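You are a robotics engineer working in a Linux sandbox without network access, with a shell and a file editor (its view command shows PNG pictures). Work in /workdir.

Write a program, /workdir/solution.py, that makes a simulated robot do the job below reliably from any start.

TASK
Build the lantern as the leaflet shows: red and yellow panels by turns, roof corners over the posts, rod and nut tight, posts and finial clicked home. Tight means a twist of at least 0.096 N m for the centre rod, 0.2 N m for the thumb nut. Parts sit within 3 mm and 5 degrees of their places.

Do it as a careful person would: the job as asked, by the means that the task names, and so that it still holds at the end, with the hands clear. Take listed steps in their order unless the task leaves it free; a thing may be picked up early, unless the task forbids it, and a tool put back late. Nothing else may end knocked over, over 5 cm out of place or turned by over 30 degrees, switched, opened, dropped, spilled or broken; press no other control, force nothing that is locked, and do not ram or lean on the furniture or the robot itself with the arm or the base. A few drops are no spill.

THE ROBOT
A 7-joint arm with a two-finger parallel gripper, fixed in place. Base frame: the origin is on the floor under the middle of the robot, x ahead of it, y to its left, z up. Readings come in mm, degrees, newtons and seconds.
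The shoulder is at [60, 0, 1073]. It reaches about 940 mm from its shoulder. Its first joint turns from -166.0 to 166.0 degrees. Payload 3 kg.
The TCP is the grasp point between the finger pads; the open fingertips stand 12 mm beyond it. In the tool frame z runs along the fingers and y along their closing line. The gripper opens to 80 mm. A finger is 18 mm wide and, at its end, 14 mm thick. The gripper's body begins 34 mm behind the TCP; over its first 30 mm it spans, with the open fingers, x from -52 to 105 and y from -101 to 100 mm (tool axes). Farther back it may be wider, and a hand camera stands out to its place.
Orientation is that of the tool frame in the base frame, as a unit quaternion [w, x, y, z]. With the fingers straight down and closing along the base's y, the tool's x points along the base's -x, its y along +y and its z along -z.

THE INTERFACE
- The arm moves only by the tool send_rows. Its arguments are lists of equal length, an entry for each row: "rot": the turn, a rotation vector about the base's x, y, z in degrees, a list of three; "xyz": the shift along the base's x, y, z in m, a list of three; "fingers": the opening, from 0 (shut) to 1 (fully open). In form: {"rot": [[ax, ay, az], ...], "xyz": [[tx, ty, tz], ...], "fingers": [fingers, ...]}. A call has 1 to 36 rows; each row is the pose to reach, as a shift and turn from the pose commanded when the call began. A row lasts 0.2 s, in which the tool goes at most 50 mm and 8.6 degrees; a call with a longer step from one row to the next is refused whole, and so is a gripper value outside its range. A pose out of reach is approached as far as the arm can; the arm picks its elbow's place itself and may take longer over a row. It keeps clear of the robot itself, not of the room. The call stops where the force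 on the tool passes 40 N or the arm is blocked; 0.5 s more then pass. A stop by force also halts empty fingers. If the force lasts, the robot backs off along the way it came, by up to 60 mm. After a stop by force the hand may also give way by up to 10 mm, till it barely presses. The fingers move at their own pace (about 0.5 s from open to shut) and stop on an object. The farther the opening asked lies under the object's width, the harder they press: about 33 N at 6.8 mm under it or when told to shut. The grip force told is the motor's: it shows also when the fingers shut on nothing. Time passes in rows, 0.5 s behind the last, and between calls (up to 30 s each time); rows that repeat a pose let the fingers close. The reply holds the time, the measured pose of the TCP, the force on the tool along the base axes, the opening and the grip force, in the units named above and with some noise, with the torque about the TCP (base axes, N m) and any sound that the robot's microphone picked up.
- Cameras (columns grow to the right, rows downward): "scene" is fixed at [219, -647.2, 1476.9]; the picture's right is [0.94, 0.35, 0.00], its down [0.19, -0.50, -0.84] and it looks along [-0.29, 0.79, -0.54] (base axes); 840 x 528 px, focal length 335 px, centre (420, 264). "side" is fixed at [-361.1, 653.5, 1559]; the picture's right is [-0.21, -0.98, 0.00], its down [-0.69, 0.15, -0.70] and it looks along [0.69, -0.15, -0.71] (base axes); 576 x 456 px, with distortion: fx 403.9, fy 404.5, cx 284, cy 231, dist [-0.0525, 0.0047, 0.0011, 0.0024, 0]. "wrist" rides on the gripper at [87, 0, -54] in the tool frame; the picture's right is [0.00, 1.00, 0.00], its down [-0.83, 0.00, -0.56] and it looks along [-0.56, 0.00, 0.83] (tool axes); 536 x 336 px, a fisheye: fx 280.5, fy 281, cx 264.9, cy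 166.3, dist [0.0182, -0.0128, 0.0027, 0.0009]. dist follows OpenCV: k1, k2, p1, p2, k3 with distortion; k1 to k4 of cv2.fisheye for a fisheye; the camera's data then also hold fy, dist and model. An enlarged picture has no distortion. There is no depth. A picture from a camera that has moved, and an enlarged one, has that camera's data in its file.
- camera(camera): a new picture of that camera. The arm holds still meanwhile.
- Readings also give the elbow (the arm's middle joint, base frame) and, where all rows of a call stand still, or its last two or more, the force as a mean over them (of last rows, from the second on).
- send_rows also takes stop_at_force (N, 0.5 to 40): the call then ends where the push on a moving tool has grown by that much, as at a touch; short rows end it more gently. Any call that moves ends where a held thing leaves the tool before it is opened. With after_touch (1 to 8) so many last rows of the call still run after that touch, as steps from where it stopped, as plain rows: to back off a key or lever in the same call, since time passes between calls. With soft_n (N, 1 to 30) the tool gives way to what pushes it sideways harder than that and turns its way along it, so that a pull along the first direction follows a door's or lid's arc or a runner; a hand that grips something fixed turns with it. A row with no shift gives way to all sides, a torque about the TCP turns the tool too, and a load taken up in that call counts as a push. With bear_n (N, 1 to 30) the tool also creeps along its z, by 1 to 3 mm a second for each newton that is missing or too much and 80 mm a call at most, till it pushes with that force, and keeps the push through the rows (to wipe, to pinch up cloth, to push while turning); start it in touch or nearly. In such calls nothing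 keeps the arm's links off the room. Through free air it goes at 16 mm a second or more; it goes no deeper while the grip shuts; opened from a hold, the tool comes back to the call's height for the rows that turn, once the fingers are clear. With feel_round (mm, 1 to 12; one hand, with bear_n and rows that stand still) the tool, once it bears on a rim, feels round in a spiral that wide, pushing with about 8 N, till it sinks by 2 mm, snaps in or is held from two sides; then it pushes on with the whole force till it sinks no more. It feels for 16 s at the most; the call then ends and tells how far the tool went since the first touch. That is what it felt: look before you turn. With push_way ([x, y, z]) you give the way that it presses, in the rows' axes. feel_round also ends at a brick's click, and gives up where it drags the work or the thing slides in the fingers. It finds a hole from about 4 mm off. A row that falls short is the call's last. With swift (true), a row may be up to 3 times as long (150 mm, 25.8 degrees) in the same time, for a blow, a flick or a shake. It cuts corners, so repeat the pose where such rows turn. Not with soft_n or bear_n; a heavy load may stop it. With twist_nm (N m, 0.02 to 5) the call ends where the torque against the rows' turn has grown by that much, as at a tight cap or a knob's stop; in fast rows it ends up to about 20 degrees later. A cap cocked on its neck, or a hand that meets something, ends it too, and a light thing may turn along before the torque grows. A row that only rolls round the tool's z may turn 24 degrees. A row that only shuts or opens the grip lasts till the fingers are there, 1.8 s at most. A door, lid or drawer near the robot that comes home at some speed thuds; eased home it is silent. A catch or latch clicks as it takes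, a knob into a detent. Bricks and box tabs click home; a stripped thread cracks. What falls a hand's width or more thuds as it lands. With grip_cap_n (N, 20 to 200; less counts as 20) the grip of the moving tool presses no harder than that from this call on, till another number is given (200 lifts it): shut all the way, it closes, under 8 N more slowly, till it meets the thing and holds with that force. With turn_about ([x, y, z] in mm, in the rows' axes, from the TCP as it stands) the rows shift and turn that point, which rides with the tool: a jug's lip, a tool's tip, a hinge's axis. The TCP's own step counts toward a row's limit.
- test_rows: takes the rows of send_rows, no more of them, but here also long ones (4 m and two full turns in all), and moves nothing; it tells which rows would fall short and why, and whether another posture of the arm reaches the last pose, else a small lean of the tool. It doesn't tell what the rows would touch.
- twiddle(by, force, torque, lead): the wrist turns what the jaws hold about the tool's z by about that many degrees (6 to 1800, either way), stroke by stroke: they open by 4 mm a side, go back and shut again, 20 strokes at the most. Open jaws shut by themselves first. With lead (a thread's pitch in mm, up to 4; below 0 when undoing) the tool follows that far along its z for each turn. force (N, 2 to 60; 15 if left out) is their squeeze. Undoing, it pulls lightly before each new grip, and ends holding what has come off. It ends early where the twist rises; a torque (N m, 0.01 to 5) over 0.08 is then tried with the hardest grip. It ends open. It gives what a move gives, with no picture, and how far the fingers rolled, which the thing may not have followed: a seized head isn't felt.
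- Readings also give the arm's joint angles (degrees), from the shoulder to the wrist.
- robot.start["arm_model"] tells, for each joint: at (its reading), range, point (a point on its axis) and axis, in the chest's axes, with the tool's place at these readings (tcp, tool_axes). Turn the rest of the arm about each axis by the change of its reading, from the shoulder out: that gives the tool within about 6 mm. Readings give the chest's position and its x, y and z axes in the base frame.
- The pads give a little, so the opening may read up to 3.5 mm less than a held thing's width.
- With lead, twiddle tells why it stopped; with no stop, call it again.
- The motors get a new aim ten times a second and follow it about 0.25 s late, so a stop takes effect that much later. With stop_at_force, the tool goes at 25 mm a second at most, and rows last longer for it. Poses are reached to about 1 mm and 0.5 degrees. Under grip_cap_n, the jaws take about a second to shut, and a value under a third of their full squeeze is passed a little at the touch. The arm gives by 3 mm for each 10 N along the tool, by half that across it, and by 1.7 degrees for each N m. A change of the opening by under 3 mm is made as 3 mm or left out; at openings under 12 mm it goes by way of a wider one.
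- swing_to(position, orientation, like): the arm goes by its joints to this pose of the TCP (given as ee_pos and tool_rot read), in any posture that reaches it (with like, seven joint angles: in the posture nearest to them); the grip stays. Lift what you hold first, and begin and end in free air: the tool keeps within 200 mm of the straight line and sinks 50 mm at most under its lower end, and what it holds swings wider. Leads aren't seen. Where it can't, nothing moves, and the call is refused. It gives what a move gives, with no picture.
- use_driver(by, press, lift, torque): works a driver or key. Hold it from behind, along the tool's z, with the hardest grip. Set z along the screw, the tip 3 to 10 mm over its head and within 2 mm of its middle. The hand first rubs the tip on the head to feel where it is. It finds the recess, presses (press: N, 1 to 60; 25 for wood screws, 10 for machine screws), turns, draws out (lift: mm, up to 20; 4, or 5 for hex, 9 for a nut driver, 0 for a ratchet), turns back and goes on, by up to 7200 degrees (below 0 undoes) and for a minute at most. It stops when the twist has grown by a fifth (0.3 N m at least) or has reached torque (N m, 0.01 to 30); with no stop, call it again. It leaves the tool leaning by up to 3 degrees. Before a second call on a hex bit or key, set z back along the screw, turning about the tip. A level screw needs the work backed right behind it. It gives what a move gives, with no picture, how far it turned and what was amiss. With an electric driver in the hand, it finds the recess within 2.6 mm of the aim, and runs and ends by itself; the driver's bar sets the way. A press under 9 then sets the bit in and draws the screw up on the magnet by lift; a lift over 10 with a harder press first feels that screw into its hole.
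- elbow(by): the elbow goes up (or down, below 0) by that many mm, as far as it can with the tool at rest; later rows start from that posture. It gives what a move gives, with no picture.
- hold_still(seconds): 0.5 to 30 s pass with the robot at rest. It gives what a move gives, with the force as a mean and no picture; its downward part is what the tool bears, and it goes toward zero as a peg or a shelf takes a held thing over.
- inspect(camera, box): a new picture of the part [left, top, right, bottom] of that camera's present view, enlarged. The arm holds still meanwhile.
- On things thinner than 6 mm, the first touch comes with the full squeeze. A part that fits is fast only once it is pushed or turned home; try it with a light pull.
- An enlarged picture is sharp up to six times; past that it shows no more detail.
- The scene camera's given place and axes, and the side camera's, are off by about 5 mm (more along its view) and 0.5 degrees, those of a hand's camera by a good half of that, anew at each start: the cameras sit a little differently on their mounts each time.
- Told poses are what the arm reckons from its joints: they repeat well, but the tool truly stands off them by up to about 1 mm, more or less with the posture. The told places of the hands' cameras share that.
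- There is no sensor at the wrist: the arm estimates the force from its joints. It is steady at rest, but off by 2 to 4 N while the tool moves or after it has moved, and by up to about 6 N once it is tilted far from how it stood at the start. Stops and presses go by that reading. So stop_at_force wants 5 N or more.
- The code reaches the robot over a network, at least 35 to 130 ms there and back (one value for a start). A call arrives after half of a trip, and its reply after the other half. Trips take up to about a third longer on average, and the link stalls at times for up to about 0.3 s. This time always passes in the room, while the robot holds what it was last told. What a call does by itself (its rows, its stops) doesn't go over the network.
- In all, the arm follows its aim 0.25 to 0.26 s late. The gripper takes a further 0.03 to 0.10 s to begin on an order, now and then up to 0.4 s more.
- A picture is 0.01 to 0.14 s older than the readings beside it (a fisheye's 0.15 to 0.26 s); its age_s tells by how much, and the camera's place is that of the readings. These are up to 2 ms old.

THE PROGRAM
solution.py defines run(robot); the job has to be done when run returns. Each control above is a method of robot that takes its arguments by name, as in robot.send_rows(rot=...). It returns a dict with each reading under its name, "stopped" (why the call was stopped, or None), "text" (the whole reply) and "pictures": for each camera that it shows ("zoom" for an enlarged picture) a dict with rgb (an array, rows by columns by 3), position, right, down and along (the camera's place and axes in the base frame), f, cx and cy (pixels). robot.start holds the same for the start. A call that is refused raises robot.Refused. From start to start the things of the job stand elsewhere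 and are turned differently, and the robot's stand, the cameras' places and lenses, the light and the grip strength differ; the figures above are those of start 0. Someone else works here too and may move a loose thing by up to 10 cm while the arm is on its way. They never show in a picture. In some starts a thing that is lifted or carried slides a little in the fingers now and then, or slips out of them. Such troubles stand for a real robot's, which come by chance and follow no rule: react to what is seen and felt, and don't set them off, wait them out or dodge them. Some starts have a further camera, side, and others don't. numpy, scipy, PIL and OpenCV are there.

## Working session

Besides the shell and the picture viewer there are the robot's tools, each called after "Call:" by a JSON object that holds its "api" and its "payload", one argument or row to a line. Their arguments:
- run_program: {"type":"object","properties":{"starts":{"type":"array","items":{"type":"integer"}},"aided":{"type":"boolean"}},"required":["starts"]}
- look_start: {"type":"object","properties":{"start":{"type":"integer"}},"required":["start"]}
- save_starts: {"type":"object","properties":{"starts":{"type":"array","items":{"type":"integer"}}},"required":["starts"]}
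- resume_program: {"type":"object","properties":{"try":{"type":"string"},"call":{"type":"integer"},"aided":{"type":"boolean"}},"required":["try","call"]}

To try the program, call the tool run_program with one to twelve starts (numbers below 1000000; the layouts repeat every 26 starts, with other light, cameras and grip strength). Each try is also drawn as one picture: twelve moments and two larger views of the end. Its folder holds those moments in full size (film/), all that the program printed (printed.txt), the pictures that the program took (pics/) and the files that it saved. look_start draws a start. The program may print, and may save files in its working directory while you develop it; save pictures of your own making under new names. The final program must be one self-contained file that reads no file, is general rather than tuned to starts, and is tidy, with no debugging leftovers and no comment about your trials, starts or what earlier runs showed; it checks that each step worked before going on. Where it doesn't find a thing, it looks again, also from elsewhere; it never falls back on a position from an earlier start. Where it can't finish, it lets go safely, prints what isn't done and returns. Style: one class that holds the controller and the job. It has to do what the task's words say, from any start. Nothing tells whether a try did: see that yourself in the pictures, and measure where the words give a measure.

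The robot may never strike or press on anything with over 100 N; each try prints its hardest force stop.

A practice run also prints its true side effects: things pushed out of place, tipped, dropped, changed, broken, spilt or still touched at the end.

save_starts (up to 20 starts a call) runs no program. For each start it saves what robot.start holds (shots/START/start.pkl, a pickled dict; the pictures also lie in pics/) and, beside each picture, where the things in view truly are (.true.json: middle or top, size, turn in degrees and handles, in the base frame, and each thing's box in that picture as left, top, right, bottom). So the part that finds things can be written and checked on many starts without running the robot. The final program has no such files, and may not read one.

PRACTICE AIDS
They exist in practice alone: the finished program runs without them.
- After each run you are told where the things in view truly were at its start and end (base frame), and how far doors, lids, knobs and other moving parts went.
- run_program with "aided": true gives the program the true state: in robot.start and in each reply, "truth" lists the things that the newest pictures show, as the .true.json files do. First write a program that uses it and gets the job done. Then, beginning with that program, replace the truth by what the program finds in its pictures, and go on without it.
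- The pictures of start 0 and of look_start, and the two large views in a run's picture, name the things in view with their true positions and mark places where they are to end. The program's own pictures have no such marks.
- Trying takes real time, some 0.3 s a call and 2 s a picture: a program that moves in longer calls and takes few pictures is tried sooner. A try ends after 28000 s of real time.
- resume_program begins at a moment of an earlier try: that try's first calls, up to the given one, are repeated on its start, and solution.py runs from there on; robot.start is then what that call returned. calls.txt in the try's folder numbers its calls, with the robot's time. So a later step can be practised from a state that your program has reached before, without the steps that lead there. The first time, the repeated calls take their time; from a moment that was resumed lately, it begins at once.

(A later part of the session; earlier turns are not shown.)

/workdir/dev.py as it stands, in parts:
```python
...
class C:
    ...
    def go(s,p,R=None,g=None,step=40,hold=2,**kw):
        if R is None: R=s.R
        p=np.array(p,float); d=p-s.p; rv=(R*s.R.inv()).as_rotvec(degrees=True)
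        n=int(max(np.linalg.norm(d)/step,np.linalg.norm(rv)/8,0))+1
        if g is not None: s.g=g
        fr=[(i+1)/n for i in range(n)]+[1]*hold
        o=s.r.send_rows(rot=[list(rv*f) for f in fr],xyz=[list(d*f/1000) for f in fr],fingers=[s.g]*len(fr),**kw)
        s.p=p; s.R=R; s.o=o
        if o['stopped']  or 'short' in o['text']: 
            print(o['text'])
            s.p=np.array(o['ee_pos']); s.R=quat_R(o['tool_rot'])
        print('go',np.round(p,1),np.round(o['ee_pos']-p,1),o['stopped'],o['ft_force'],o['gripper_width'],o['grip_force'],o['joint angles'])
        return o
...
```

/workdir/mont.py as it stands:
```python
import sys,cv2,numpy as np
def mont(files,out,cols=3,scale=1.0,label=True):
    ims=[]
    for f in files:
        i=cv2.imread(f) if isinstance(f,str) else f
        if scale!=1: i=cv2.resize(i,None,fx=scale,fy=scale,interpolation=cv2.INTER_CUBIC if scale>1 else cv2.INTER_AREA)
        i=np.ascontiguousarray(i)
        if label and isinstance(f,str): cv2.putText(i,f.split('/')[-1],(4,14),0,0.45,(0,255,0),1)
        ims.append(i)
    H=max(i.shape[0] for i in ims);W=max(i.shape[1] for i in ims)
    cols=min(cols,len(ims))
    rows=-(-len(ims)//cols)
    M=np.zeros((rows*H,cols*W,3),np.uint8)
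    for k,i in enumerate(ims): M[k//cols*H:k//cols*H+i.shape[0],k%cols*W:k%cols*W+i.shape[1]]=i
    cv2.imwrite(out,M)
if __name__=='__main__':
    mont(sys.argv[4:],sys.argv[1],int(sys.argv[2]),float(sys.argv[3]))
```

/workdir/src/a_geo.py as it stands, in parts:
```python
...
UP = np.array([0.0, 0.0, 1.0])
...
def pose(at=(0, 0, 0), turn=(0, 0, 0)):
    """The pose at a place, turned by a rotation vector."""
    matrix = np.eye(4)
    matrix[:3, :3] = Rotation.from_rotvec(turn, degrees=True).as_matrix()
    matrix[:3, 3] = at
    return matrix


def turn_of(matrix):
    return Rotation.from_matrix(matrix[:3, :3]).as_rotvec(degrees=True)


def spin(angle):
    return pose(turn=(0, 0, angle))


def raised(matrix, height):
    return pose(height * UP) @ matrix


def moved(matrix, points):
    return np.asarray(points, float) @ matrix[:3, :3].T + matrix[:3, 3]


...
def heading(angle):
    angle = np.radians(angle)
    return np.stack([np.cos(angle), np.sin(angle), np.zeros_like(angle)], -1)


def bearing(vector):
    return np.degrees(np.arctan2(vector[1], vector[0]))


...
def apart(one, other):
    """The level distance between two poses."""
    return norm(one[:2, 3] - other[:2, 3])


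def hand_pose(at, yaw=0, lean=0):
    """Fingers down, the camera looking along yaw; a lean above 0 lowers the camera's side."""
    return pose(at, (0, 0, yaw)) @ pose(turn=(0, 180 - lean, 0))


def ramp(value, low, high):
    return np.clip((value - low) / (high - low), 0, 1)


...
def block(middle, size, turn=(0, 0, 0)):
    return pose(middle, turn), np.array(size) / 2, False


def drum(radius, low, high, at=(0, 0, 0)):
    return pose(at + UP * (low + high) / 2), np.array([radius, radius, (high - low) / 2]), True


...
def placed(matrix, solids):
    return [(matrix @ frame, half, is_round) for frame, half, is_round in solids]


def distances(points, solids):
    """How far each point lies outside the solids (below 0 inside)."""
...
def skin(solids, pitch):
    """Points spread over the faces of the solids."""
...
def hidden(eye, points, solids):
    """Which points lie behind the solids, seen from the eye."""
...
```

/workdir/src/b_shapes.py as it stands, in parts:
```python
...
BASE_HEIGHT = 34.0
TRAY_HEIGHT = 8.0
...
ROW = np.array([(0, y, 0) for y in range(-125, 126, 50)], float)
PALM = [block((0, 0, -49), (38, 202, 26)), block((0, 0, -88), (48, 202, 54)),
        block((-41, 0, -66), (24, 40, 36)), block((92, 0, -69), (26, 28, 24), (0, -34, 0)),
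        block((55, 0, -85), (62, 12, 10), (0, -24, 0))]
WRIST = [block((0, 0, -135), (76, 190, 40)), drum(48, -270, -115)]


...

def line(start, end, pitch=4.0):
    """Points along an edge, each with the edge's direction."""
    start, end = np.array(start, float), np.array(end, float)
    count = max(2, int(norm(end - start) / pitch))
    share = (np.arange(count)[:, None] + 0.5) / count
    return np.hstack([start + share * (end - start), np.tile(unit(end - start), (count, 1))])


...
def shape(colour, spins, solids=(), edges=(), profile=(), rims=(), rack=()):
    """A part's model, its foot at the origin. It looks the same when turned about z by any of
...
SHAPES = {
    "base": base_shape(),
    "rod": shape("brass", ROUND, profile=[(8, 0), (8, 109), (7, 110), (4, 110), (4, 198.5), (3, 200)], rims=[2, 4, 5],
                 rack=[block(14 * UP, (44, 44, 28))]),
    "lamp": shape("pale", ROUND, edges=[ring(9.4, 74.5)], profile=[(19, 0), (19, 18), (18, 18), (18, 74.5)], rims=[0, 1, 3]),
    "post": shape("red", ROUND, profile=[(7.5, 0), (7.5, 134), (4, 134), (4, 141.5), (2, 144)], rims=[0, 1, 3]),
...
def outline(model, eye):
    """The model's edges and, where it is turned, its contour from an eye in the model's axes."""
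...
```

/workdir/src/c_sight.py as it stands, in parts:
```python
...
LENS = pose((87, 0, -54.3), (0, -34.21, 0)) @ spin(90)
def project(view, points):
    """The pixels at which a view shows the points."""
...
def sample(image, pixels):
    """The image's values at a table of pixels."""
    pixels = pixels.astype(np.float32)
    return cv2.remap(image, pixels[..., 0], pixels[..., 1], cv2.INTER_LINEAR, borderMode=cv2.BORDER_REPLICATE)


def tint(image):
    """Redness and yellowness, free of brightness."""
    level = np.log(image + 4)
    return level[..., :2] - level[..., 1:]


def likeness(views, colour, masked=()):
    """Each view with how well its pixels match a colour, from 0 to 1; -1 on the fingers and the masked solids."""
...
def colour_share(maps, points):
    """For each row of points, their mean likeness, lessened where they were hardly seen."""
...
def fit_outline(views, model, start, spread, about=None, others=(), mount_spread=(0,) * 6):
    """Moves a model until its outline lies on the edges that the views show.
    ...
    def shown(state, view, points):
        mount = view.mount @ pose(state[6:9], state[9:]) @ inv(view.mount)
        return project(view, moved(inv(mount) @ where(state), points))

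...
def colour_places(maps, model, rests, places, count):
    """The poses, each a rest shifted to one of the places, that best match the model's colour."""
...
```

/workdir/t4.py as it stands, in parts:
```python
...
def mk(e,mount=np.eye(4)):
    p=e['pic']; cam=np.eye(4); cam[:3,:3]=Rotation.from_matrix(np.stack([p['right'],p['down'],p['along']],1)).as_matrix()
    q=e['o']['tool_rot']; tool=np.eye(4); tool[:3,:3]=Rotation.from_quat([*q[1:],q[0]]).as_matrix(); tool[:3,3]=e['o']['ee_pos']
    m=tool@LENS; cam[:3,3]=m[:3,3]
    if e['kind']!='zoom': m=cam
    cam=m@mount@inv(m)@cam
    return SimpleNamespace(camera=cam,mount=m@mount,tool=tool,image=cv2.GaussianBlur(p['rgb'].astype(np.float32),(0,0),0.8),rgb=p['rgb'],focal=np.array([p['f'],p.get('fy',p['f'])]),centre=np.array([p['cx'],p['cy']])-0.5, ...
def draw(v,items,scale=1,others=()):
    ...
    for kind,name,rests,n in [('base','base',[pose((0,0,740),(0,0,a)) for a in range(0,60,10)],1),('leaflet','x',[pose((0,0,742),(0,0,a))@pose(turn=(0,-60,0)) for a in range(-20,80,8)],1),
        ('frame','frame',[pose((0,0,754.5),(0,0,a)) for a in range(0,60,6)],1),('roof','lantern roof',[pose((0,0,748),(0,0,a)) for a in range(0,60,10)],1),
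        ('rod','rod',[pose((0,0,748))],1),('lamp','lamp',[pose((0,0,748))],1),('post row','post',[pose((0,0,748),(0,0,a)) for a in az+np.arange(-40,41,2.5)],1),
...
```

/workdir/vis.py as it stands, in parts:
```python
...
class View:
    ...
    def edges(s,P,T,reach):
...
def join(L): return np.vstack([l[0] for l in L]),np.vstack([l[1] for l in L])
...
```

```bash
cd /workdir && cat > src/d_class.py <<'E'
# ---------------------------------------------------------------- the robot and the job

FULL_STRETCH = 715.0


class LanternBuilder:
    """Drives the arm and builds the lantern. A step that goes wrong raises RuntimeError."""

    def __init__(self, robot):
        self.robot = robot
        self.shoulder = np.add(robot.start["chest position"], robot.start["arm_model"]["point"][1])
        self.wide_lens = robot.start["pictures"]["wrist"]
        self.mount = np.eye(4)
        self.cast = np.zeros(2)
        self.table = None
        self.base = None
        self.things = []
        self.racks = []
        self.held = None
        self.hold = None
        self.read(robot.start)
        self.aim = self.tool
        self.opening = 80.0

    # ------------------------------------------------------------ moving

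    def read(self, reply):
        w, x, y, z = reply["tool_rot"]
        self.tool = pose(reply["ee_pos"], Rotation.from_quat([x, y, z, w]).as_rotvec(degrees=True))
        self.width = reply["gripper_width"]
        self.reply = reply
        return reply

    def rows(self, poses):
        return dict(rot=[turn_of(goal @ inv(self.aim)).tolist() for goal in poses],
                    xyz=[((goal - self.aim)[:3, 3] / 1000).tolist() for goal in poses],
                    fingers=[float(np.clip(self.opening / 80, 0, 1))] * len(poses))

    def send(self, poses, **options):
        """Sends the tool through the poses. False where it was stopped or fell short."""
        for first in range(0, len(poses), 21):
            chunk = poses[first:first + 21]
            reply = self.read(self.robot.send_rows(**self.rows(chunk), **options))
            if reply["stopped"] or "short" in reply["text"]:
                self.aim = self.tool
                return False
            self.aim = self.tool if "bear_n" in options else chunk[-1]
        return True

    def posture(self, tool):
        """The tool's turn about the vertical from straight ahead of the arm, and its lean."""
        relative = spin(-bearing(tool[:3, 3] - self.shoulder)) @ tool @ inv(hand_pose((0, 0, 0)))
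        *_, z, w = Rotation.from_matrix(relative[:3, :3]).as_quat()
        yaw = (2 * np.degrees(np.arctan2(z, w)) + 135) % 360 - 135
        return np.array([*turn_of(relative @ spin(-yaw))[:2], yaw])

    def path(self, start, goal, step=40.0, turn_step=7.0):
        """Poses along a straight line, turning the way that keeps the last joint in its range."""
        first, last = self.posture(start), self.posture(goal)
        ends = start[:3, 3], goal[:3, 3]
        sweep = abs(bearing(ends[1] - self.shoulder) - bearing(ends[0] - self.shoulder))
        count = int(max(norm(ends[1] - ends[0]) / step, (norm(last - first) + sweep) / turn_step)) + 1
        poses = []
        for share in np.arange(1, count + 1) / count:
            at, (*lean, yaw) = ends[0] + share * (ends[1] - ends[0]), first + share * (last - first)
            poses.append(pose(at, (0, 0, bearing(at - self.shoulder))) @ pose(turn=(*lean, 0)) @ hand_pose((0, 0, 0), yaw))
        return poses

    def move(self, goal, step=40.0, **options):
        return self.send(self.path(self.aim, goal, step) + [goal], **options)

    def grip(self, opening):
        self.opening = opening
        self.send([self.aim] * 4)

    def stretch(self, tool):
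        """How far the wrist is from the shoulder."""
        arm = (tool[:3, 3] - self.shoulder) @ tool[:3, :3]
        return np.hypot(arm[2] - 207, norm(arm[:2]) - 88)

    def in_reach(self, tool):
        """The pose, drawn toward the robot as far as the arm needs."""
        while self.stretch(tool) > FULL_STRETCH and norm(tool[:2, 3] - self.shoulder[:2]) > 400:
            tool = pose(-3 * heading(bearing(tool[:3, 3] - self.shoulder))) @ tool
        return tool

    def can_pass(self, waypoints):
        """Whether the arm's joints can follow the waypoints from where it is."""
        poses = [step for start, goal in zip([self.aim, *waypoints], waypoints)
                 for step in self.path(start, goal, 400, 60)]
        return "would fall short" not in self.robot.test_rows(**self.rows(poses[:36]))

    # ------------------------------------------------------------ keeping clear

    def solids(self, without=None):
        """The racks and all things but the one named and the one held."""
        things = [thing for thing in self.things if thing is not without and thing is not self.held]
        return self.racks + [solid for thing in things for solid in placed(thing.pose, thing.model.solids)]

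    @staticmethod
    def clearance(points, solids, ground):
        """How far the points keep from the solids and from the ground, up to 30 mm."""
        low, high = points.min(0) - 30, points.max(0) + 30
        least = min(30.0, low[2] + 30 - ground)
        for solid in solids:
            middle, extent = solid[0][:3, 3], np.abs(solid[0][:3, :3]) @ solid[1]
            if (middle + extent > low).all() and (middle - extent < high).all():
                near = points[(np.abs(points - middle) < extent + 30).all(1)]
                least = min(least, distances(near, [solid]).min(initial=30))
        return least

    def route(self, goal):
        """Waypoints to the goal through free air: straight, or else over the things, as low as may be."""
        load = hand_skin(max(self.opening, self.width))
        if self.held:
            load = np.vstack([load, moved(self.hold, self.held.model.skin)])
        solids, ground = self.solids(), self.table + TRAY_HEIGHT

        def room(tool):
            return self.clearance(moved(tool, load), solids, ground)

        def clear(start, end, margin):
            return all(room(tool) >= margin for tool in self.path(start, end, 12))

        start = self.aim
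        if clear(start, goal, 18):
            return [goal]
        for height in np.arange(max(start[2, 3], goal[2, 3]), self.table + 520, 20):
            up, over = (self.in_reach(raised(end, height - end[2, 3])) for end in (start, goal))
            if (min(room(up), room(over)) >= 18 and clear(up, over, 18)
                    and clear(start, up, min(8, room(start) - 1)) and clear(over, goal, min(8, room(goal) - 1))):
                return [up, over, goal]
        raise RuntimeError("there is no clear way")

    def travel(self, goal):
        waypoints = self.route(goal) if self.table else [goal]
        poses = [step for start, end in zip([self.aim, *waypoints], waypoints) for step in [*self.path(start, end), end]]
        if not self.send(poses + [goal]):
            raise RuntimeError("the arm did not get through")
        if norm((self.tool - goal)[:3, 3]) > 1.5 or norm(turn_of(self.tool @ inv(goal))) > 1:
            self.aim = self.tool
            self.move(goal)

    def stances(self, part, where, grasp, rise, opening):
        """The usable tool poses for a grasp of the part at a pose, as (cost, spin), best first."""
        solids, options = self.solids(part), []
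        ground = min(moved(where, part.model.skin)[:, 2].min(), self.table + TRAY_HEIGHT)
        for angle in part.model.spins:
            tool = where @ spin(angle) @ grasp
            lean_side, lean_out, yaw = self.posture(tool)
            stretch = max(self.stretch(tool), self.stretch(raised(tool, rise)))
            if stretch > FULL_STRETCH or not -105 < yaw < 195 or np.hypot(lean_side, lean_out) > 68:
                continue
            room = self.clearance(moved(tool, hand_skin(opening)), solids, -np.inf)
            arm_room = self.clearance(moved(tool, ARM_SKIN), [], ground)
            if room > 1.5 and arm_room > 8 and moved(tool, skin(fingers(opening), 30))[:, 2].min() > ground:
                cost = 40 / min(room, 15) + 40 / arm_room + 3 * ramp(stretch, 685, FULL_STRETCH) + abs(yaw - 20) / 100
                options.append((cost, angle))
        return sorted(options)

    # ------------------------------------------------------------ looking

    def view_of(self, picture):
        axes = Rotation.from_matrix(np.stack([picture["right"], picture["down"], picture["along"]], 1))
        self.tool[:3, :3] = axes.as_matrix() @ LENS[:3, :3].T
        return SimpleNamespace(
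            tool=self.tool, camera=self.tool @ LENS @ self.mount, cast=self.cast,
            image=cv2.GaussianBlur(picture["rgb"].astype(np.float32), (0, 0), 0.8),
            focal=np.array([picture["f"], picture.get("fy", picture["f"])]),
            centre=np.array([picture["cx"], picture["cy"]]) - 0.5,
            fisheye=picture["dist"] if picture.get("model") == "fisheye" else None,
            hand=placed(self.tool, fingers(self.width) + PALM[:1]))

    def look(self):
        return self.view_of(self.read(self.robot.camera(camera="wrist"))["pictures"]["wrist"])

    def look_at(self, points, margin=8.0):
        """An enlarged picture of the points, with a margin in mm."""
        wide = self.view_of({**self.wide_lens, **dict(zip(("right", "down", "along"), (self.tool @ LENS)[:3, :3].T))})
        size = np.array(wide.image.shape[1::-1])
        pixels = np.clip(project(wide, points), 0, size)
        pad = margin * wide.focal[0] / norm(points.mean(0) - wide.camera[:3, 3])
        span = np.minimum(max(np.ptp(pixels, axis=0).max() + 2 * pad, 60), size).astype(int)
        corner = np.clip((pixels.min(0) + pixels.max(0) - span) / 2, 0, size - span).astype(int)
        reply = self.robot.inspect(camera="wrist", box=[*corner.tolist(), *(corner + span).tolist()])
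        return self.view_of(reply["pictures"]["zoom"])

    def viewpoint(self, target, yaw, lean, distance):
        """The pose from which the camera has the target in the middle; yaw is from straight ahead."""
        tool = hand_pose(target, bearing(target - self.shoulder) + yaw, lean)
        return self.in_reach(tool @ pose(-moved(LENS, (0, -0.07 * distance, distance))))

    def fit(self, views, thing, spread, **options):
        """The thing's pose in the views, with a score from its outline and its colour."""
        others = self.solids(thing) + (placed(thing.pose, thing.model.rack) if thing not in self.things else [])
        if self.held and self.held is not thing:
            others += placed(self.tool @ self.hold, self.held.model.solids)
        return fit_outline(views, thing.model, thing.pose, spread, others=others, **options)

    def search(self, kind, views, rests, places, spread=(5, 5, 1, 0, 0, 4), without=None):
        """The best match for a kind of thing in the views, resting in one of the ways at one of the places."""
        model = SHAPES[kind]
        alike = [thing for thing in self.things if thing is not without and thing.kind != "leaflet"
                 and thing.model.colour in model.colour]
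        maps = likeness(views, model.colour, [s for thing in alike for s in placed(thing.pose, thing.model.solids)])
        best = SimpleNamespace(kind=kind, model=model, pose=None, seat=None, score=0.0)
        for start in colour_places(maps, model, rests, places, 6):
            others = self.solids(without) + placed(start, model.rack)
            found = fit_outline(views, model, start, spread, others=others)
            inside, around = (colour_share(maps, moved(found.pose, p)) for p in (model.inside, model.around))
            if found.support * (inside - 0.5 * around) > best.score:
                best.pose, best.score = found.pose, found.support * (inside - 0.5 * around)
        return best

    def overview(self, azimuth, radius=400.0, lean=5.0):
        height = self.table + 430 if self.table else self.shoulder[2] + 100
        self.travel(hand_pose(self.shoulder * (1, 1, 0) + radius * heading(azimuth) + height * UP, azimuth, lean))
        return self.look()

    def floor_plan(self, step):
        """A grid of all places that the arm could get at."""
        grid = np.stack(np.meshgrid(*[np.arange(-950, 950, step)] * 2, [0.0]), -1).reshape(-1, 3)
        return grid[(norm(grid, axis=1) > 330) & (norm(grid, axis=1) < 950)] + self.shoulder * (1, 1, 0)

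    def table_places(self, views, without=None):
        """The places that the views show on the table top and that no known thing covers."""
        places = self.floor_plan(4)
        places = places[norm(places[:, :2] - self.base.pose[:2, 3], axis=1) < 640]
        circle = 40 * heading(np.arange(0, 360, 45)) + self.table * UP
        places = places[colour_share(likeness(views, "warm"), places[:, None] + circle) > 0.35]
        things = [s for thing in self.things if thing is not without for s in placed(thing.pose, thing.model.solids)]
        return places[distances(places + (self.table + 12) * UP, things) > 0]

    def find_base(self):
        """Sweeps round from where the hand is till the base shows."""
        here = np.clip(np.round(bearing(self.tool[:3, 3] - self.shoulder) / 30) * 30, 0, 60)
        rests = [pose(height * UP, (0, 0, angle)) for angle in range(0, 60, 12)
                 for height in self.shoulder[2] - np.arange(220, 450, 16)]
        views = [self.overview(here)]
        for azimuth in sorted({30, 60, 0, 90, -30, -60} - {here}, key=lambda a: abs(a - (here + 35) / 2)):
            views.append(self.overview(azimuth))
            base = self.search("base", views, rests, self.floor_plan(10), (8, 8, 8, 0, 0, 5))
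            if base.score > 0.45:
                self.base, self.table = base, base.pose[2, 3]
                self.things.append(base)
                return
        raise RuntimeError("the base was not found")

    def calibrate(self):
        """Looks at the base from all sides to learn how the camera sits on the hand."""
        views, top = [], moved(self.base.pose, BASE_HEIGHT * UP)
        for yaw, lean in ((-90, 0), (0, -25), (0, 0), (0, 20), (90, 0), (180, 0)):
            self.travel(self.viewpoint(top, yaw, lean, 250 + 2 * max(lean, 0)))
            views.append(self.look_at(moved(self.base.pose, self.base.model.edges[:, :3])))
        for spread, slack in (((5, 5, 5, 0, 0, 2), (2.5, 2.5, 2.5, 0.4, 0.4, 0.4)), ((2, 2, 2, 0, 0, 1), (1, 1, 1, 0.3, 0.3, 0.3))):
            found = self.fit(views, self.base, spread, mount_spread=slack)
            self.base.pose, self.mount = found.pose, self.mount @ found.mount
            for view in views:
                view.camera = view.camera @ found.mount
        if found.support < 0.6:
            raise RuntimeError("the base could not be measured")
        self.table = self.base.pose[2, 3]

    def survey(self):
        """Finds all parts, and the leaflet's stand, which the hand has to keep clear of."""
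        ahead, distance = bearing(self.base.pose[:3, 3] - self.shoulder), apart(self.base.pose, pose(self.shoulder))
        views = [self.overview(ahead + side, distance - 180 + abs(side)) for side in (33, 0, -27)]
        wood = sample(tint(views[1].image), project(views[1], moved(self.base.pose, self.base.model.inside * 0.5 + 20 * UP))[None])
        self.cast += np.clip(np.median(wood[0], 0) - (0.45, 0.24), -0.12, 0.12)
        for kind, least in (("leaflet", 0.45), ("roof", 0.45), ("frame", 0.45), ("post row", 0.4), ("panel row", 0.35),
                            ("rod", 0.4), ("lamp", 0.45), ("nut", 0.5), ("finial", 0.5)):
            spread = (15, 15, 2, 0, 0, 4) if kind == "leaflet" else (5, 5, 1, 0, 0, 2 if "row" in kind else 6)
            for azimuth in (None, 15, -15, 48, -42):
                if azimuth:
                    views.append(self.overview(ahead + azimuth, distance - 100, -5))
                thing = self.search(kind, views, self.rests(kind, ahead), self.table_places(views), spread)
                if thing.score > least:
                    self.racks += placed(thing.pose, thing.model.rack)
                    self.things += self.unracked(thing, views) if "row" in kind else [thing]
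                    break

    def rests(self, kind, ahead):
        """The ways in which a kind of thing is laid out."""
        tray = (self.table + TRAY_HEIGHT) * UP
        if kind == "leaflet":
            return [pose((self.table + 2) * UP, (0, 0, ahead + a)) @ pose(turn=(0, -60, 0)) for a in range(-40, 41, 8)]
        if kind == "finial":
            return [pose(tray)] + [pose(tray + 9 * UP, (0, 0, a)) @ pose(turn=(0, 83, 0)) for a in range(0, 360, 30)]
        angles = ahead + np.arange(-30, 31, 3) if "row" in kind else range(0, 60, 6) if kind in ("roof", "frame") else [0]
        return [pose(tray + (6.5 if kind == "frame" else 0) * UP, (0, 0, angle)) for angle in angles]

    def unracked(self, row, views):
        """The six parts of a row."""
        parts = []
        for place in ROW:
            kind, where = "post", row.pose @ pose(place)
            if row.kind == "panel row":
                top = moved(where, [(x, 0, z) for x in range(-20, 21, 8) for z in (120, 125, 130)])
                kind = max(("red", "yellow"), key=lambda colour: colour_share(likeness(views, colour), top)) + " panel"
            parts.append(SimpleNamespace(kind=kind, model=SHAPES[kind], pose=where, seat=None))
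        return parts

E
python3 - <<'E'
import re
s=open('/workdir/src/c_sight.py').read()
s=s.replace('''        mount = view.mount @ pose(state[6:9], state[9:]) @ inv(view.mount)
''','''        mount = view.camera @ pose(state[6:9], state[9:]) @ inv(view.camera)
''')
open('/workdir/src/c_sight.py','w').write(s)
s=open('/workdir/src/b_shapes.py').read()
s=s.replace('''WRIST = [block((0, 0, -135), (76, 190, 40)), drum(48, -270, -115)]
''','''ARM_SKIN = np.vstack([skin(PALM, 6), skin([block((0, 0, -135), (76, 190, 40)), drum(50, -270, -115)], 14)])
''').replace('''def line(start''','''def hand_skin(opening):
    return np.vstack([ARM_SKIN, skin(fingers(opening), 5)])


def line(start''')
open('/workdir/src/b_shapes.py','w').write(s)
s=open('/workdir/src/d_class.py').read()
s=s.replace('''        others = self.solids(thing) + (placed(thing.pose, thing.model.rack) if thing not in self.things else [])
''','''        others = self.solids(thing)
''').replace("with a score from its outline and its colour","and the share of its outline that they show")
open('/workdir/src/d_class.py','w').write(s)
E
cat > src/e_job.py <<'E'
    # ------------------------------------------------------------ picking and carrying

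    def plan(self, part, seat):
        """A grasp of the part and its spin, which suit both where it lies and its seat."""
        way, options = HANDLING[part.kind], []
        for cost, grasp in way.grasps:
            picks = self.stances(part, part.pose, grasp, way.lift, way.width + way.spare)
            puts = self.stances(part, self.base.pose @ seat, grasp, way.hover, way.width + 8) if picks else []
            options += [(cost + a + b, grasp, pick, put) for a, pick in picks[:4] for b, put in puts[:8]]
        for _, grasp, pick, put in sorted(options, key=lambda option: option[0])[:60]:
            there, home = part.pose @ spin(pick) @ grasp, self.base.pose @ seat @ spin(put) @ grasp
            if self.can_pass([raised(there, way.lift), there, raised(there, way.lift), raised(home, way.hover), home]):
                return spin(pick) @ grasp, put
        raise RuntimeError(f"the arm finds no way to take the {part.kind}")

    def pick(self, part, seat):
        """Takes the part and lifts it. Gives the spin at which it is to go on its seat."""
        way = HANDLING[part.kind]
        grasp, put = self.plan(part, seat)
        self.opening = way.width + way.spare
        self.travel(self.in_reach(raised(part.pose @ grasp, 50)))
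        view = self.look_at(moved(part.pose, part.model.skin))
        found = self.fit([view], part, (2.5, 2.5, 0.3, way.wobble, way.wobble, 1.5))
        if found.support < 0.5:
            raise RuntimeError(f"the {part.kind} is not where it was")
        part.pose = found.pose
        there = part.pose @ grasp
        self.move(raised(there, 30))
        if not self.move(there, stop_at_force=12):
            raise RuntimeError(f"the fingers met something at the {part.kind}")
        self.grip(0)
        self.held, self.hold = part, inv(self.tool) @ part.pose
        self.move(raised(there, way.lift), 15)
        if abs(self.width - way.width + 1) > 3:
            raise RuntimeError(f"the {part.kind} is not in the fingers")
        return put

    def measure_base(self, view, spread=(2, 2, 0.6, 0.1, 0.1, 1.5)):
        """Follows the base, and what is built on it, where it has slid."""
        found = self.fit([view], self.base, spread)
        if found.support < 0.5:
            raise RuntimeError("the base is not where it was")
        self.base.pose = found.pose
        for thing in self.things:
            if thing.seat is not None:
                thing.pose = found.pose @ thing.seat

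    def measure_hold(self, view):
        """Measures how the held part sits in the fingers."""
        part = self.held
        part.pose = view.tool @ self.hold
        found = self.fit([view], part, (1.5, 0.4, 1.5, 0.4, 1.5, 0.4), about=view.tool)
        if found.support < 0.5:
            raise RuntimeError(f"the {part.kind} has shifted in the fingers")
        part.pose, self.hold = found.pose, inv(view.tool) @ found.pose

    def present(self, seat, put):
        """Brings the held part over its seat and measures both. Gives the tool's pose with the part seated."""
        part, way = self.held, HANDLING[self.held.kind]
        self.travel(raised(self.base.pose @ seat @ spin(put) @ inv(self.hold), way.hover))
        view = self.look_at(np.vstack([moved(self.base.pose, self.base.model.edges[:, :3]),
                                       moved(self.tool @ self.hold, part.model.skin)]), 0)
        self.measure_base(view)
        self.measure_hold(view)
        return self.base.pose @ seat @ spin(put) @ inv(self.hold)

    def loose(self, kind):
        return [thing for thing in self.things if thing.kind == kind and thing.seat is None]

E
cat > src/b2_handling.py <<'E'
def handling(width, spare, lift, hover, wobble, grasps):
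    """width: between the fingers; spare: the opening beyond it; lift: to get it free; hover: above its
    seat when it is measured; wobble: its tilt as laid out; grasps: (cost, the tool's pose on the part)."""
    return SimpleNamespace(width=width, spare=spare, lift=lift, hover=hover, wobble=wobble, grasps=grasps)


def axial_grasps(height, leans, cost=0.1):
    return [(cost * abs(lean), hand_pose(height * UP, 0, lean)) for lean in leans]


PANEL_GRASPS = [(0.1 * abs(lean), hand_pose((-np.sign(lean) * 13, 0, 124), 0, lean)) for lean in (-32, -24, 24, 32)]
HANDLING = {
    "rod": handling(8, 16, 36, 30, 0.7, axial_grasps(180, (0, 6, 12), 0.5)),
    "lamp": handling(36, 18, 30, 212, 0, [(abs(lean) * 0.1, hand_pose(65 * UP, 0, lean) @ pose(-3 * UP)) for lean in (55, -64)]),
    "post": handling(15, 12, 30, 35, 0.7, axial_grasps(122, (0, 10, 20, 30, 38, -10, -20, -30))),
    "red panel": handling(4, 14, 30, 30, 0.7, PANEL_GRASPS),
    "yellow panel": handling(4, 14, 30, 30, 0.7, PANEL_GRASPS),
}


E
cat > build.sh <<'E'
cd /workdir && cat src/a_geo.py src/b_shapes.py src/b2_handling.py src/c_sight.py src/d_class.py src/e_job.py src/f_steps.py > lantern.py && python3 -m pyflakes lantern.py 2>/dev/null; python3 -c "import lantern"
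E
touch src/f_steps.py
cat > dbg.py <<'E'
import sys,pickle,time,os,traceback
import lantern as LN
from lantern import *
np.set_printoptions(precision=2,suppress=True,linewidth=200)
def draw(v,items,others=()):
    im=np.ascontiguousarray(np.clip((v.image[:,:,::-1]/255.)**0.7*255,0,255).astype(np.uint8))
    for m,T in items:
        P=moved(T,outline(m,moved(inv(T),v.camera[:3,3]))[:,:3]); P=P[~hidden(v.camera[:3,3],P,[*placed(T,m.solids),*v.hand,*others])]
        for p in project(v,P):
            if np.all(np.abs(p)<5000): cv2.circle(im,tuple(int(a) for a in p*16),12,(0,255,0),-1,cv2.LINE_AA,4)
    return im
def p6(T): return '[%s | %s]'%(' '.join('%.1f'%a for a in T[:3,3]),' '.join('%.1f'%a for a in turn_of(T)))
class Counted:
    def __init__(s,r,n=0): s.r=r; s.n=n; s.start=r.start; s.Refused=r.Refused; s.last=None; s.truth=r.start.get('truth')
    def __getattr__(s,name):
        f=getattr(s.r,name)
        def g(**k):
            s.n+=1; o=f(**k)
            if o.get('truth'): s.truth=o['truth']
            odd=[l for l in o['text'].split('\n') if not l.startswith(('t:','ee_pos','tool_rot','ft_force','torque','gripper_w','grip_f','joint an','elbow','chest','mean force','every row','fingers rolled','strokes','picture','The picture'))]
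            if odd and name not in('camera','inspect'): print('   #%d %s %s: %s'%(s.n,name,{a:b for a,b in k.items() if a not in('rot','xyz','fingers')},' / '.join(odd)[:260]))
            return o
        return g
class Dev(LanternBuilder):
    def __init__(s,robot,state=None):
        s.k=0; s.t0=time.time()
        if state is None: LanternBuilder.__init__(s,Counted(robot))
        else:
            d=pickle.load(open('/workdir/runs/%s/%s.pkl'%state,'rb')); s.__dict__.update(d); s.robot=Counted(robot,d['calls'])
            for t in s.things: t.model=SHAPES[t.kind]
    def save(s,name):
        d={k:v for k,v in s.__dict__.items() if k not in('robot','reply','t0')}; d['calls']=s.robot.n
        pickle.dump(d,open(name+'.pkl','wb')); print('== saved',name,'call',s.robot.n,'real %.0f s'%(time.time()-s.t0),'sim',s.reply.get('t'))
    def true(s,kind,near=None):
        key={'roof':'lantern roof'}.get(kind,kind); T=[t for t in (s.robot.truth or []) if key in t['name']]
        if near is not None: T=sorted(T,key=lambda t:norm(np.array(t['centre'])-near))[:1]
        return [(t['centre'],t['yaw'],t['tilt']) for t in T]
    def fit(s,views,thing,spread,**o):
        f=LanternBuilder.fit(s,views,thing,spread,**o); s.k+=1
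        d=inv(o.get('about',pose(thing.pose[:3,3])))@f.pose@inv(thing.pose)@o.get('about',pose(thing.pose[:3,3]))
        print(' fit%d #%d %s%s q=%.2f'%(s.k,s.robot.n,thing.kind,' held' if thing is s.held else '',f.support),'d',p6(d),'at',f.pose[:3,3].round(1))
        oth=s.solids(thing)+(placed(s.tool@s.hold,s.held.model.solids) if s.held and s.held is not thing else [])
        im=draw(views[0],[(thing.model,f.pose)],oth); cv2.putText(im,'%d %s %.2f'%(s.k,thing.kind,f.support),(4,14),0,0.5,(0,255,255),1); cv2.imwrite('fit%03d.jpg'%s.k,im)
        pickle.dump(dict(views=[SimpleNamespace(**{**v.__dict__,'image':v.image.round().astype(np.uint8)}) for v in views],kind=thing.kind,pose=thing.pose,spread=spread,o=o,others=oth,result=f.pose),open('fit%03d.pkl'%s.k,'wb'))
        return f
    def search(s,kind,views,*a,**k):
        b=LanternBuilder.search(s,kind,views,*a,**k); print(' search',kind,'%.2f'%b.score,p6(b.pose) if b.pose is not None else None); return b
    def plan(s,part,seat):
        t=time.time(); n=s.robot.n; r=LanternBuilder.plan(s,part,seat)
        print(' plan',part.kind,'pick',s.posture(part.pose@r[0]).round(),'%.0f'%s.stretch(part.pose@r[0]),'put spin',r[1],'tests',s.robot.n-n,'%.1fs'%(time.time()-t)); return r
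E
bash build.sh; cat > solution.py <<'E'
import sys; sys.path.insert(0,'/workdir')
from dbg import *
def run(robot):
    b=Dev(robot)
    b.find_base(); b.calibrate(); print(p6(b.mount),b.table); b.survey(); print(b.cast,[t.kind for t in b.things]); b.save('surveyed')
    rod=b.loose('rod')[0]; seat=pose(34*UP)
    put=b.pick(rod,seat); home=b.present(seat,put); b.home=home; b.save('rod_over')
E
```

```text
(no output)
```

Call:
{"api": "run_program", "payload": {
  "starts": [0],
  "aided": true
}}

```text
start 0: the program crashed; ended at 2 s after 2 calls; force stops 0; side effects: none; picture: runs/017_start0/film.png
truly, at the start (base frame, mm): lantern base middle [444.0, 513.0, 763.0], turned -124.0 degrees; red panel middle [595.0, 412.0, 814.0], turned -133.0 degrees; yellow panel middle [704.0, 309.0, 814.0], turned -133.0 degrees; red panel middle [632.0, 378.0, 814.0], turned -133.0 degrees; yellow panel middle [741.0, 274.0, 814.0], turned -133.0 degrees; red panel middle [668.0, 343.0, 814.0], turned -133.0 degrees; yellow panel middle [777.0, 240.0, 814.0], turned -133.0 degrees; tube lamp middle [638.0, 130.0, 785.0], turned 79.0 degrees; spoked top frame middle [539.0, 258.0, 760.0], turned -43.0 degrees; lantern roof middle [198.0, 636.0, 772.0], turned -46.0 degrees; centre rod middle [137.0, 793.0, 848.0], turned 44.0 degrees; thumb nut middle [602.0, 85.0, 754.0], turned 56.0 degrees; roof finial middle [34.0, 696.0, 759.0], turned -135.0 degrees; corner post middle [191.0, 859.0, 820.0], turned 44.0 degrees; corner post middle [226.0, 823.0, 820.0], turned 44.0 degrees; corner post middle [260.0, 787.0, 820.0], turned 44.0 degrees
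truly, at the end (base frame, mm): lantern base middle [444.0, 513.0, 763.0], turned -124.0 degrees; red panel middle [595.0, 412.0, 814.0], turned -133.0 degrees; yellow panel middle [704.0, 309.0, 814.0], turned -133.0 degrees; red panel middle [632.0, 378.0, 814.0], turned -133.0 degrees; yellow panel middle [741.0, 274.0, 814.0], turned -133.0 degrees; red panel middle [668.0, 343.0, 814.0], turned -133.0 degrees; yellow panel middle [777.0, 240.0, 814.0], turned -133.0 degrees; tube lamp middle [638.0, 130.0, 785.0], turned 79.0 degrees; spoked top frame middle [539.0, 258.0, 760.0], turned -43.0 degrees; lantern roof middle [198.0, 636.0, 772.0], turned -46.0 degrees; centre rod middle [137.0, 793.0, 848.0], turned 44.0 degrees; thumb nut middle [602.0, 85.0, 754.0], turned 56.0 degrees; roof finial middle [34.0, 696.0, 759.0], turned -135.0 degrees; corner post middle [191.0, 859.0, 820.0], turned 44.0 degrees; corner post middle [226.0, 823.0, 820.0], turned 44.0 degrees; corner post middle [260.0, 787.0, 820.0], turned 44.0 degrees
   #1 send_rows {}: joints allow a turn about the tool's z of: [130.0, -270.0]
Traceback (most recent call last):
  File "solution.py", line 5, in run
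    b.find_base(); b.calibrate(); print(p6(b.mount),b.table); b.survey(); print(b.cast,[t.kind for t in b.things]); b.save('surveyed')
    ~~~~~~~~~~~^^
  File "/workdir/lantern.py", line 710, in find_base
    views = [self.overview(here)]
             ~~~~~~~~~~~~~^^^^^^
  File "/workdir/lantern.py", line 689, in overview
    return self.look()
           ~~~~~~~~~^^
  File "/workdir/lantern.py", line 646, in look
    return self.view_of(self.read(self.robot.camera(camera="wrist"))["pictures"]["wrist"])
                        ~~~~~~~~~^^^^^^^^^^^^^^^^^^^^^^^^^^^^^^^^^^^
  File "/workdir/lantern.py", line 499, in read
    w, x, y, z = reply["tool_rot"]
                 ~~~~~^^^^^^^^^^^^
KeyError: 'tool_rot'
```

```bash
cd /workdir && sed -i 's/self.view_of(self.read(self.robot.camera(camera="wrist"))\["pictures"\]/self.view_of(self.robot.camera(camera="wrist")["pictures"]/' src/d_class.py && sed -i "s/'t:','ee_pos'/'t:','joints allow','ee_pos'/" dbg.py && bash build.sh
```

```text
(no output)
```

Call:
{"api": "run_program", "payload": {
  "starts": [0],
  "aided": true
}}

```text
start 0: the program ran to its end; ended at 89 s after 33 calls; force stops 0; side effects: nl stem is still touched; picture: runs/018_start0/film.png
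truly, at the start (base frame, mm): lantern base middle [444.0, 513.0, 763.0], turned -124.0 degrees; red panel middle [595.0, 412.0, 814.0], turned -133.0 degrees; yellow panel middle [704.0, 309.0, 814.0], turned -133.0 degrees; red panel middle [632.0, 378.0, 814.0], turned -133.0 degrees; yellow panel middle [741.0, 274.0, 814.0], turned -133.0 degrees; red panel middle [668.0, 343.0, 814.0], turned -133.0 degrees; yellow panel middle [777.0, 240.0, 814.0], turned -133.0 degrees; tube lamp middle [638.0, 130.0, 785.0], turned 79.0 degrees; spoked top frame middle [539.0, 258.0, 760.0], turned -43.0 degrees; lantern roof middle [198.0, 636.0, 772.0], turned -46.0 degrees; centre rod middle [137.0, 793.0, 848.0], turned 44.0 degrees; thumb nut middle [602.0, 85.0, 754.0], turned 56.0 degrees; roof finial middle [34.0, 696.0, 759.0], turned -135.0 degrees; corner post middle [191.0, 859.0, 820.0], turned 44.0 degrees; corner post middle [226.0, 823.0, 820.0], turned 44.0 degrees; corner post middle [260.0, 787.0, 820.0], turned 44.0 degrees
truly, at the end (base frame, mm): lantern base middle [444.0, 513.0, 763.0], turned -124.0 degrees; red panel middle [595.0, 412.0, 814.0], turned -133.0 degrees; yellow panel middle [704.0, 309.0, 814.0], turned -133.0 degrees; red panel middle [632.0, 378.0, 814.0], turned -133.0 degrees; yellow panel middle [741.0, 274.0, 814.0], turned -133.0 degrees; red panel middle [668.0, 343.0, 814.0], turned -133.0 degrees; yellow panel middle [777.0, 240.0, 814.0], turned -133.0 degrees; tube lamp middle [638.0, 130.0, 785.0], turned 79.0 degrees; spoked top frame middle [539.0, 258.0, 760.0], turned -43.0 degrees; lantern roof middle [198.0, 636.0, 772.0], turned -46.0 degrees; centre rod middle [444.0, 513.0, 904.0], turned 115.0 degrees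; thumb nut middle [602.0, 85.0, 754.0], turned 56.0 degrees; roof finial middle [31.0, 699.0, 759.0], turned 158.0 degrees; corner post middle [191.0, 859.0, 820.0], turned 44.0 degrees; corner post middle [226.0, 823.0, 820.0], turned 44.0 degrees; corner post middle [260.0, 787.0, 820.0], turned 44.0 degrees
 search base 0.78 [439.5 511.3 735.6 | 0.0 0.0 -3.5]
 fit1 #16 base q=1.00 d [4.1 1.6 4.5 | 0.0 0.0 -0.2] at [443.7 512.9 740.2]
 fit2 #16 base q=1.00 d [0.0 -0.0 0.0 | 0.0 0.0 -0.0] at [443.7 512.9 740.2]
[-1.4 4.4 -2.5 | -0.0 -0.1 0.4] 740.1659232654355
 search leaflet 0.87 [492.7 706.3 746.0 | 20.3 -57.6 35.2]
 search roof 0.76 [197.0 634.7 747.6 | 0.0 0.0 13.9]
 search frame 0.73 [539.1 257.8 754.2 | 0.0 0.0 16.7]
 search post row 0.69 [276.4 767.2 747.6 | 0.0 0.0 43.9]
 search panel row 0.62 [685.3 325.3 747.4 | 0.0 0.0 46.5]
 search rod 0.65 [135.8 790.8 748.3 | 0.0 0.0 0.0]
 search lamp 0.77 [638.1 130.0 747.9 | 0.0 0.0 0.0]
 search nut 0.90 [602.3 83.7 747.8 | 0.0 0.0 0.0]
 search finial 0.82 [22.1 682.7 757.1 | -33.3 78.1 37.6]
[-0.01 -0.  ] ['base', 'leaflet', 'roof', 'frame', 'post', 'post', 'post', 'post', 'post', 'post', 'yellow panel', 'yellow panel', 'yellow panel', 'red panel', 'red panel', 'red panel', 'rod', 'lamp', 'nut', 'finial']
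== saved surveyed call 23 real 81 s sim 45.2
 plan rod pick [ 0.  0. 20.] 709 put spin 75 tests 1 16.2s
 fit3 #26 rod q=0.76 d [0.7 2.6 -0.1 | 0.1 0.1 0.0] at [136.4 793.4 748.3]
 fit4 #33 base q=0.98 d [-0.0 -0.1 0.0 | -0.0 0.0 0.0] at [443.6 512.8 740.2]
 fit5 #33 rod held q=0.84 d [-0.6 0.5 0.1 | 0.0 -0.5 -0.0] at [440.4 512.6 803.8]
== saved rod_over call 33 real 119 s sim 88.5
```

```bash
cd /workdir && python3 mont.py v/a.png 3 1.1 runs/018_start0/fit003.jpg runs/018_start0/fit004.jpg runs/018_start0/fit005.jpg; tail -12 runs/018_start0/calls.txt | cut -c1-150
```

```text
22 45.2 s send_rows
23 45.3 s camera
24 71.5 s test_rows
25 76.1 s send_rows
26 76.2 s inspect
27 77.2 s send_rows
28 79.2 s send_rows
29 80.7 s send_rows
30 82.0 s send_rows
31 86.9 s send_rows
32 88.5 s send_rows
33 88.5 s inspect
```

View /workdir/v/a.png

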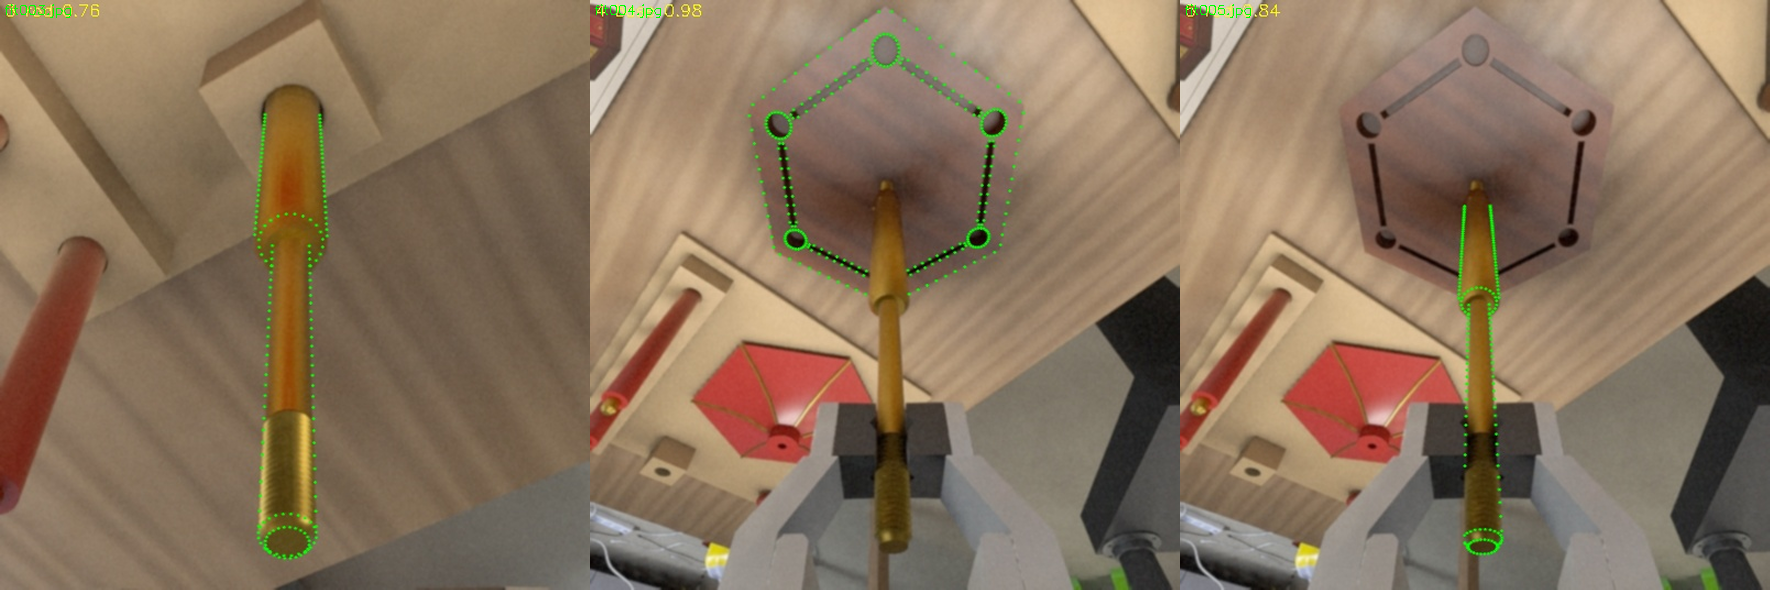

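```bash
cd /workdir && cat >> dbg.py <<'E'
def snap(b,name,points,margin=6):
    v=b.look_at(np.array(points,float),margin); pickle.dump(v,open(name+'.view','wb')); cv2.imwrite(name+'.jpg',draw(v,[])); return v
E
cat > solution.py <<'E'
import sys; sys.path.insert(0,'/workdir')
from dbg import *
def run(robot):
    b=Dev(robot,('018_start0','rod_over'))
    T=b.tool@b.hold
    snap(b,'a',moved(T,[(0,0,-25),(0,0,25)]),12); snap(b,'b',moved(T,[(0,0,0),(0,0,115)])); snap(b,'c',moved(T,[(0,0,100),(0,0,200)]))
    b.move(raised(b.aim,-14)); snap(b,'d',moved(T,[(0,0,-25),(0,0,5)]),12)
    print(b.true('finial'),b.true('rod'))
E
```

```text
(no output)
```

Call:
{"api": "resume_program", "payload": {
  "try": "018_start0",
  "call": 33,
  "aided": true
}}

```text
start 0: the program ran to its end; ended at 90 s after 5 calls; force stops 0; side effects: nl stem is still touched; picture: runs/019_start0/film.png
truly, at the start (base frame, mm): lantern base middle [444.0, 513.0, 763.0], turned -124.0 degrees; red panel middle [595.0, 412.0, 814.0], turned -133.0 degrees; yellow panel middle [704.0, 309.0, 814.0], turned -133.0 degrees; red panel middle [632.0, 378.0, 814.0], turned -133.0 degrees; yellow panel middle [741.0, 274.0, 814.0], turned -133.0 degrees; red panel middle [668.0, 343.0, 814.0], turned -133.0 degrees; yellow panel middle [777.0, 240.0, 814.0], turned -133.0 degrees; tube lamp middle [638.0, 130.0, 785.0], turned 79.0 degrees; spoked top frame middle [539.0, 258.0, 760.0], turned -43.0 degrees; lantern roof middle [198.0, 636.0, 772.0], turned -46.0 degrees; centre rod middle [137.0, 793.0, 848.0], turned 44.0 degrees; thumb nut middle [602.0, 85.0, 754.0], turned 56.0 degrees; roof finial middle [34.0, 696.0, 759.0], turned -135.0 degrees; corner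 post middle [191.0, 859.0, 820.0], turned 44.0 degrees; corner post middle [226.0, 823.0, 820.0], turned 44.0 degrees; corner post middle [260.0, 787.0, 820.0], turned 44.0 degrees
truly, at the end (base frame, mm): lantern base middle [444.0, 513.0, 763.0], turned -124.0 degrees; red panel middle [595.0, 412.0, 814.0], turned -133.0 degrees; yellow panel middle [704.0, 309.0, 814.0], turned -133.0 degrees; red panel middle [632.0, 378.0, 814.0], turned -133.0 degrees; yellow panel middle [741.0, 274.0, 814.0], turned -133.0 degrees; red panel middle [668.0, 343.0, 814.0], turned -133.0 degrees; yellow panel middle [777.0, 240.0, 814.0], turned -133.0 degrees; tube lamp middle [638.0, 130.0, 785.0], turned 79.0 degrees; spoked top frame middle [539.0, 258.0, 760.0], turned -43.0 degrees; lantern roof middle [198.0, 636.0, 772.0], turned -46.0 degrees; centre rod middle [444.0, 512.0, 889.0], turned 115.0 degrees; thumb nut middle [602.0, 85.0, 754.0], turned 56.0 degrees; roof finial middle [31.0, 699.0, 759.0], turned 158.0 degrees; corner post middle [191.0, 859.0, 820.0], turned 44.0 degrees; corner post middle [226.0, 823.0, 820.0], turned 44.0 degrees; corner post middle [260.0, 787.0, 820.0], turned 44.0 degrees
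[([31.0, 699.0, 759.0], 158.0, 81)] [([444.0, 512.0, 889.0], 115.0, 0)]
```

```bash
cd /workdir && python3 mont.py v/a.png 4 0.9 runs/019_start0/{a,b,c,d}.jpg
```

```text
(no output)
```

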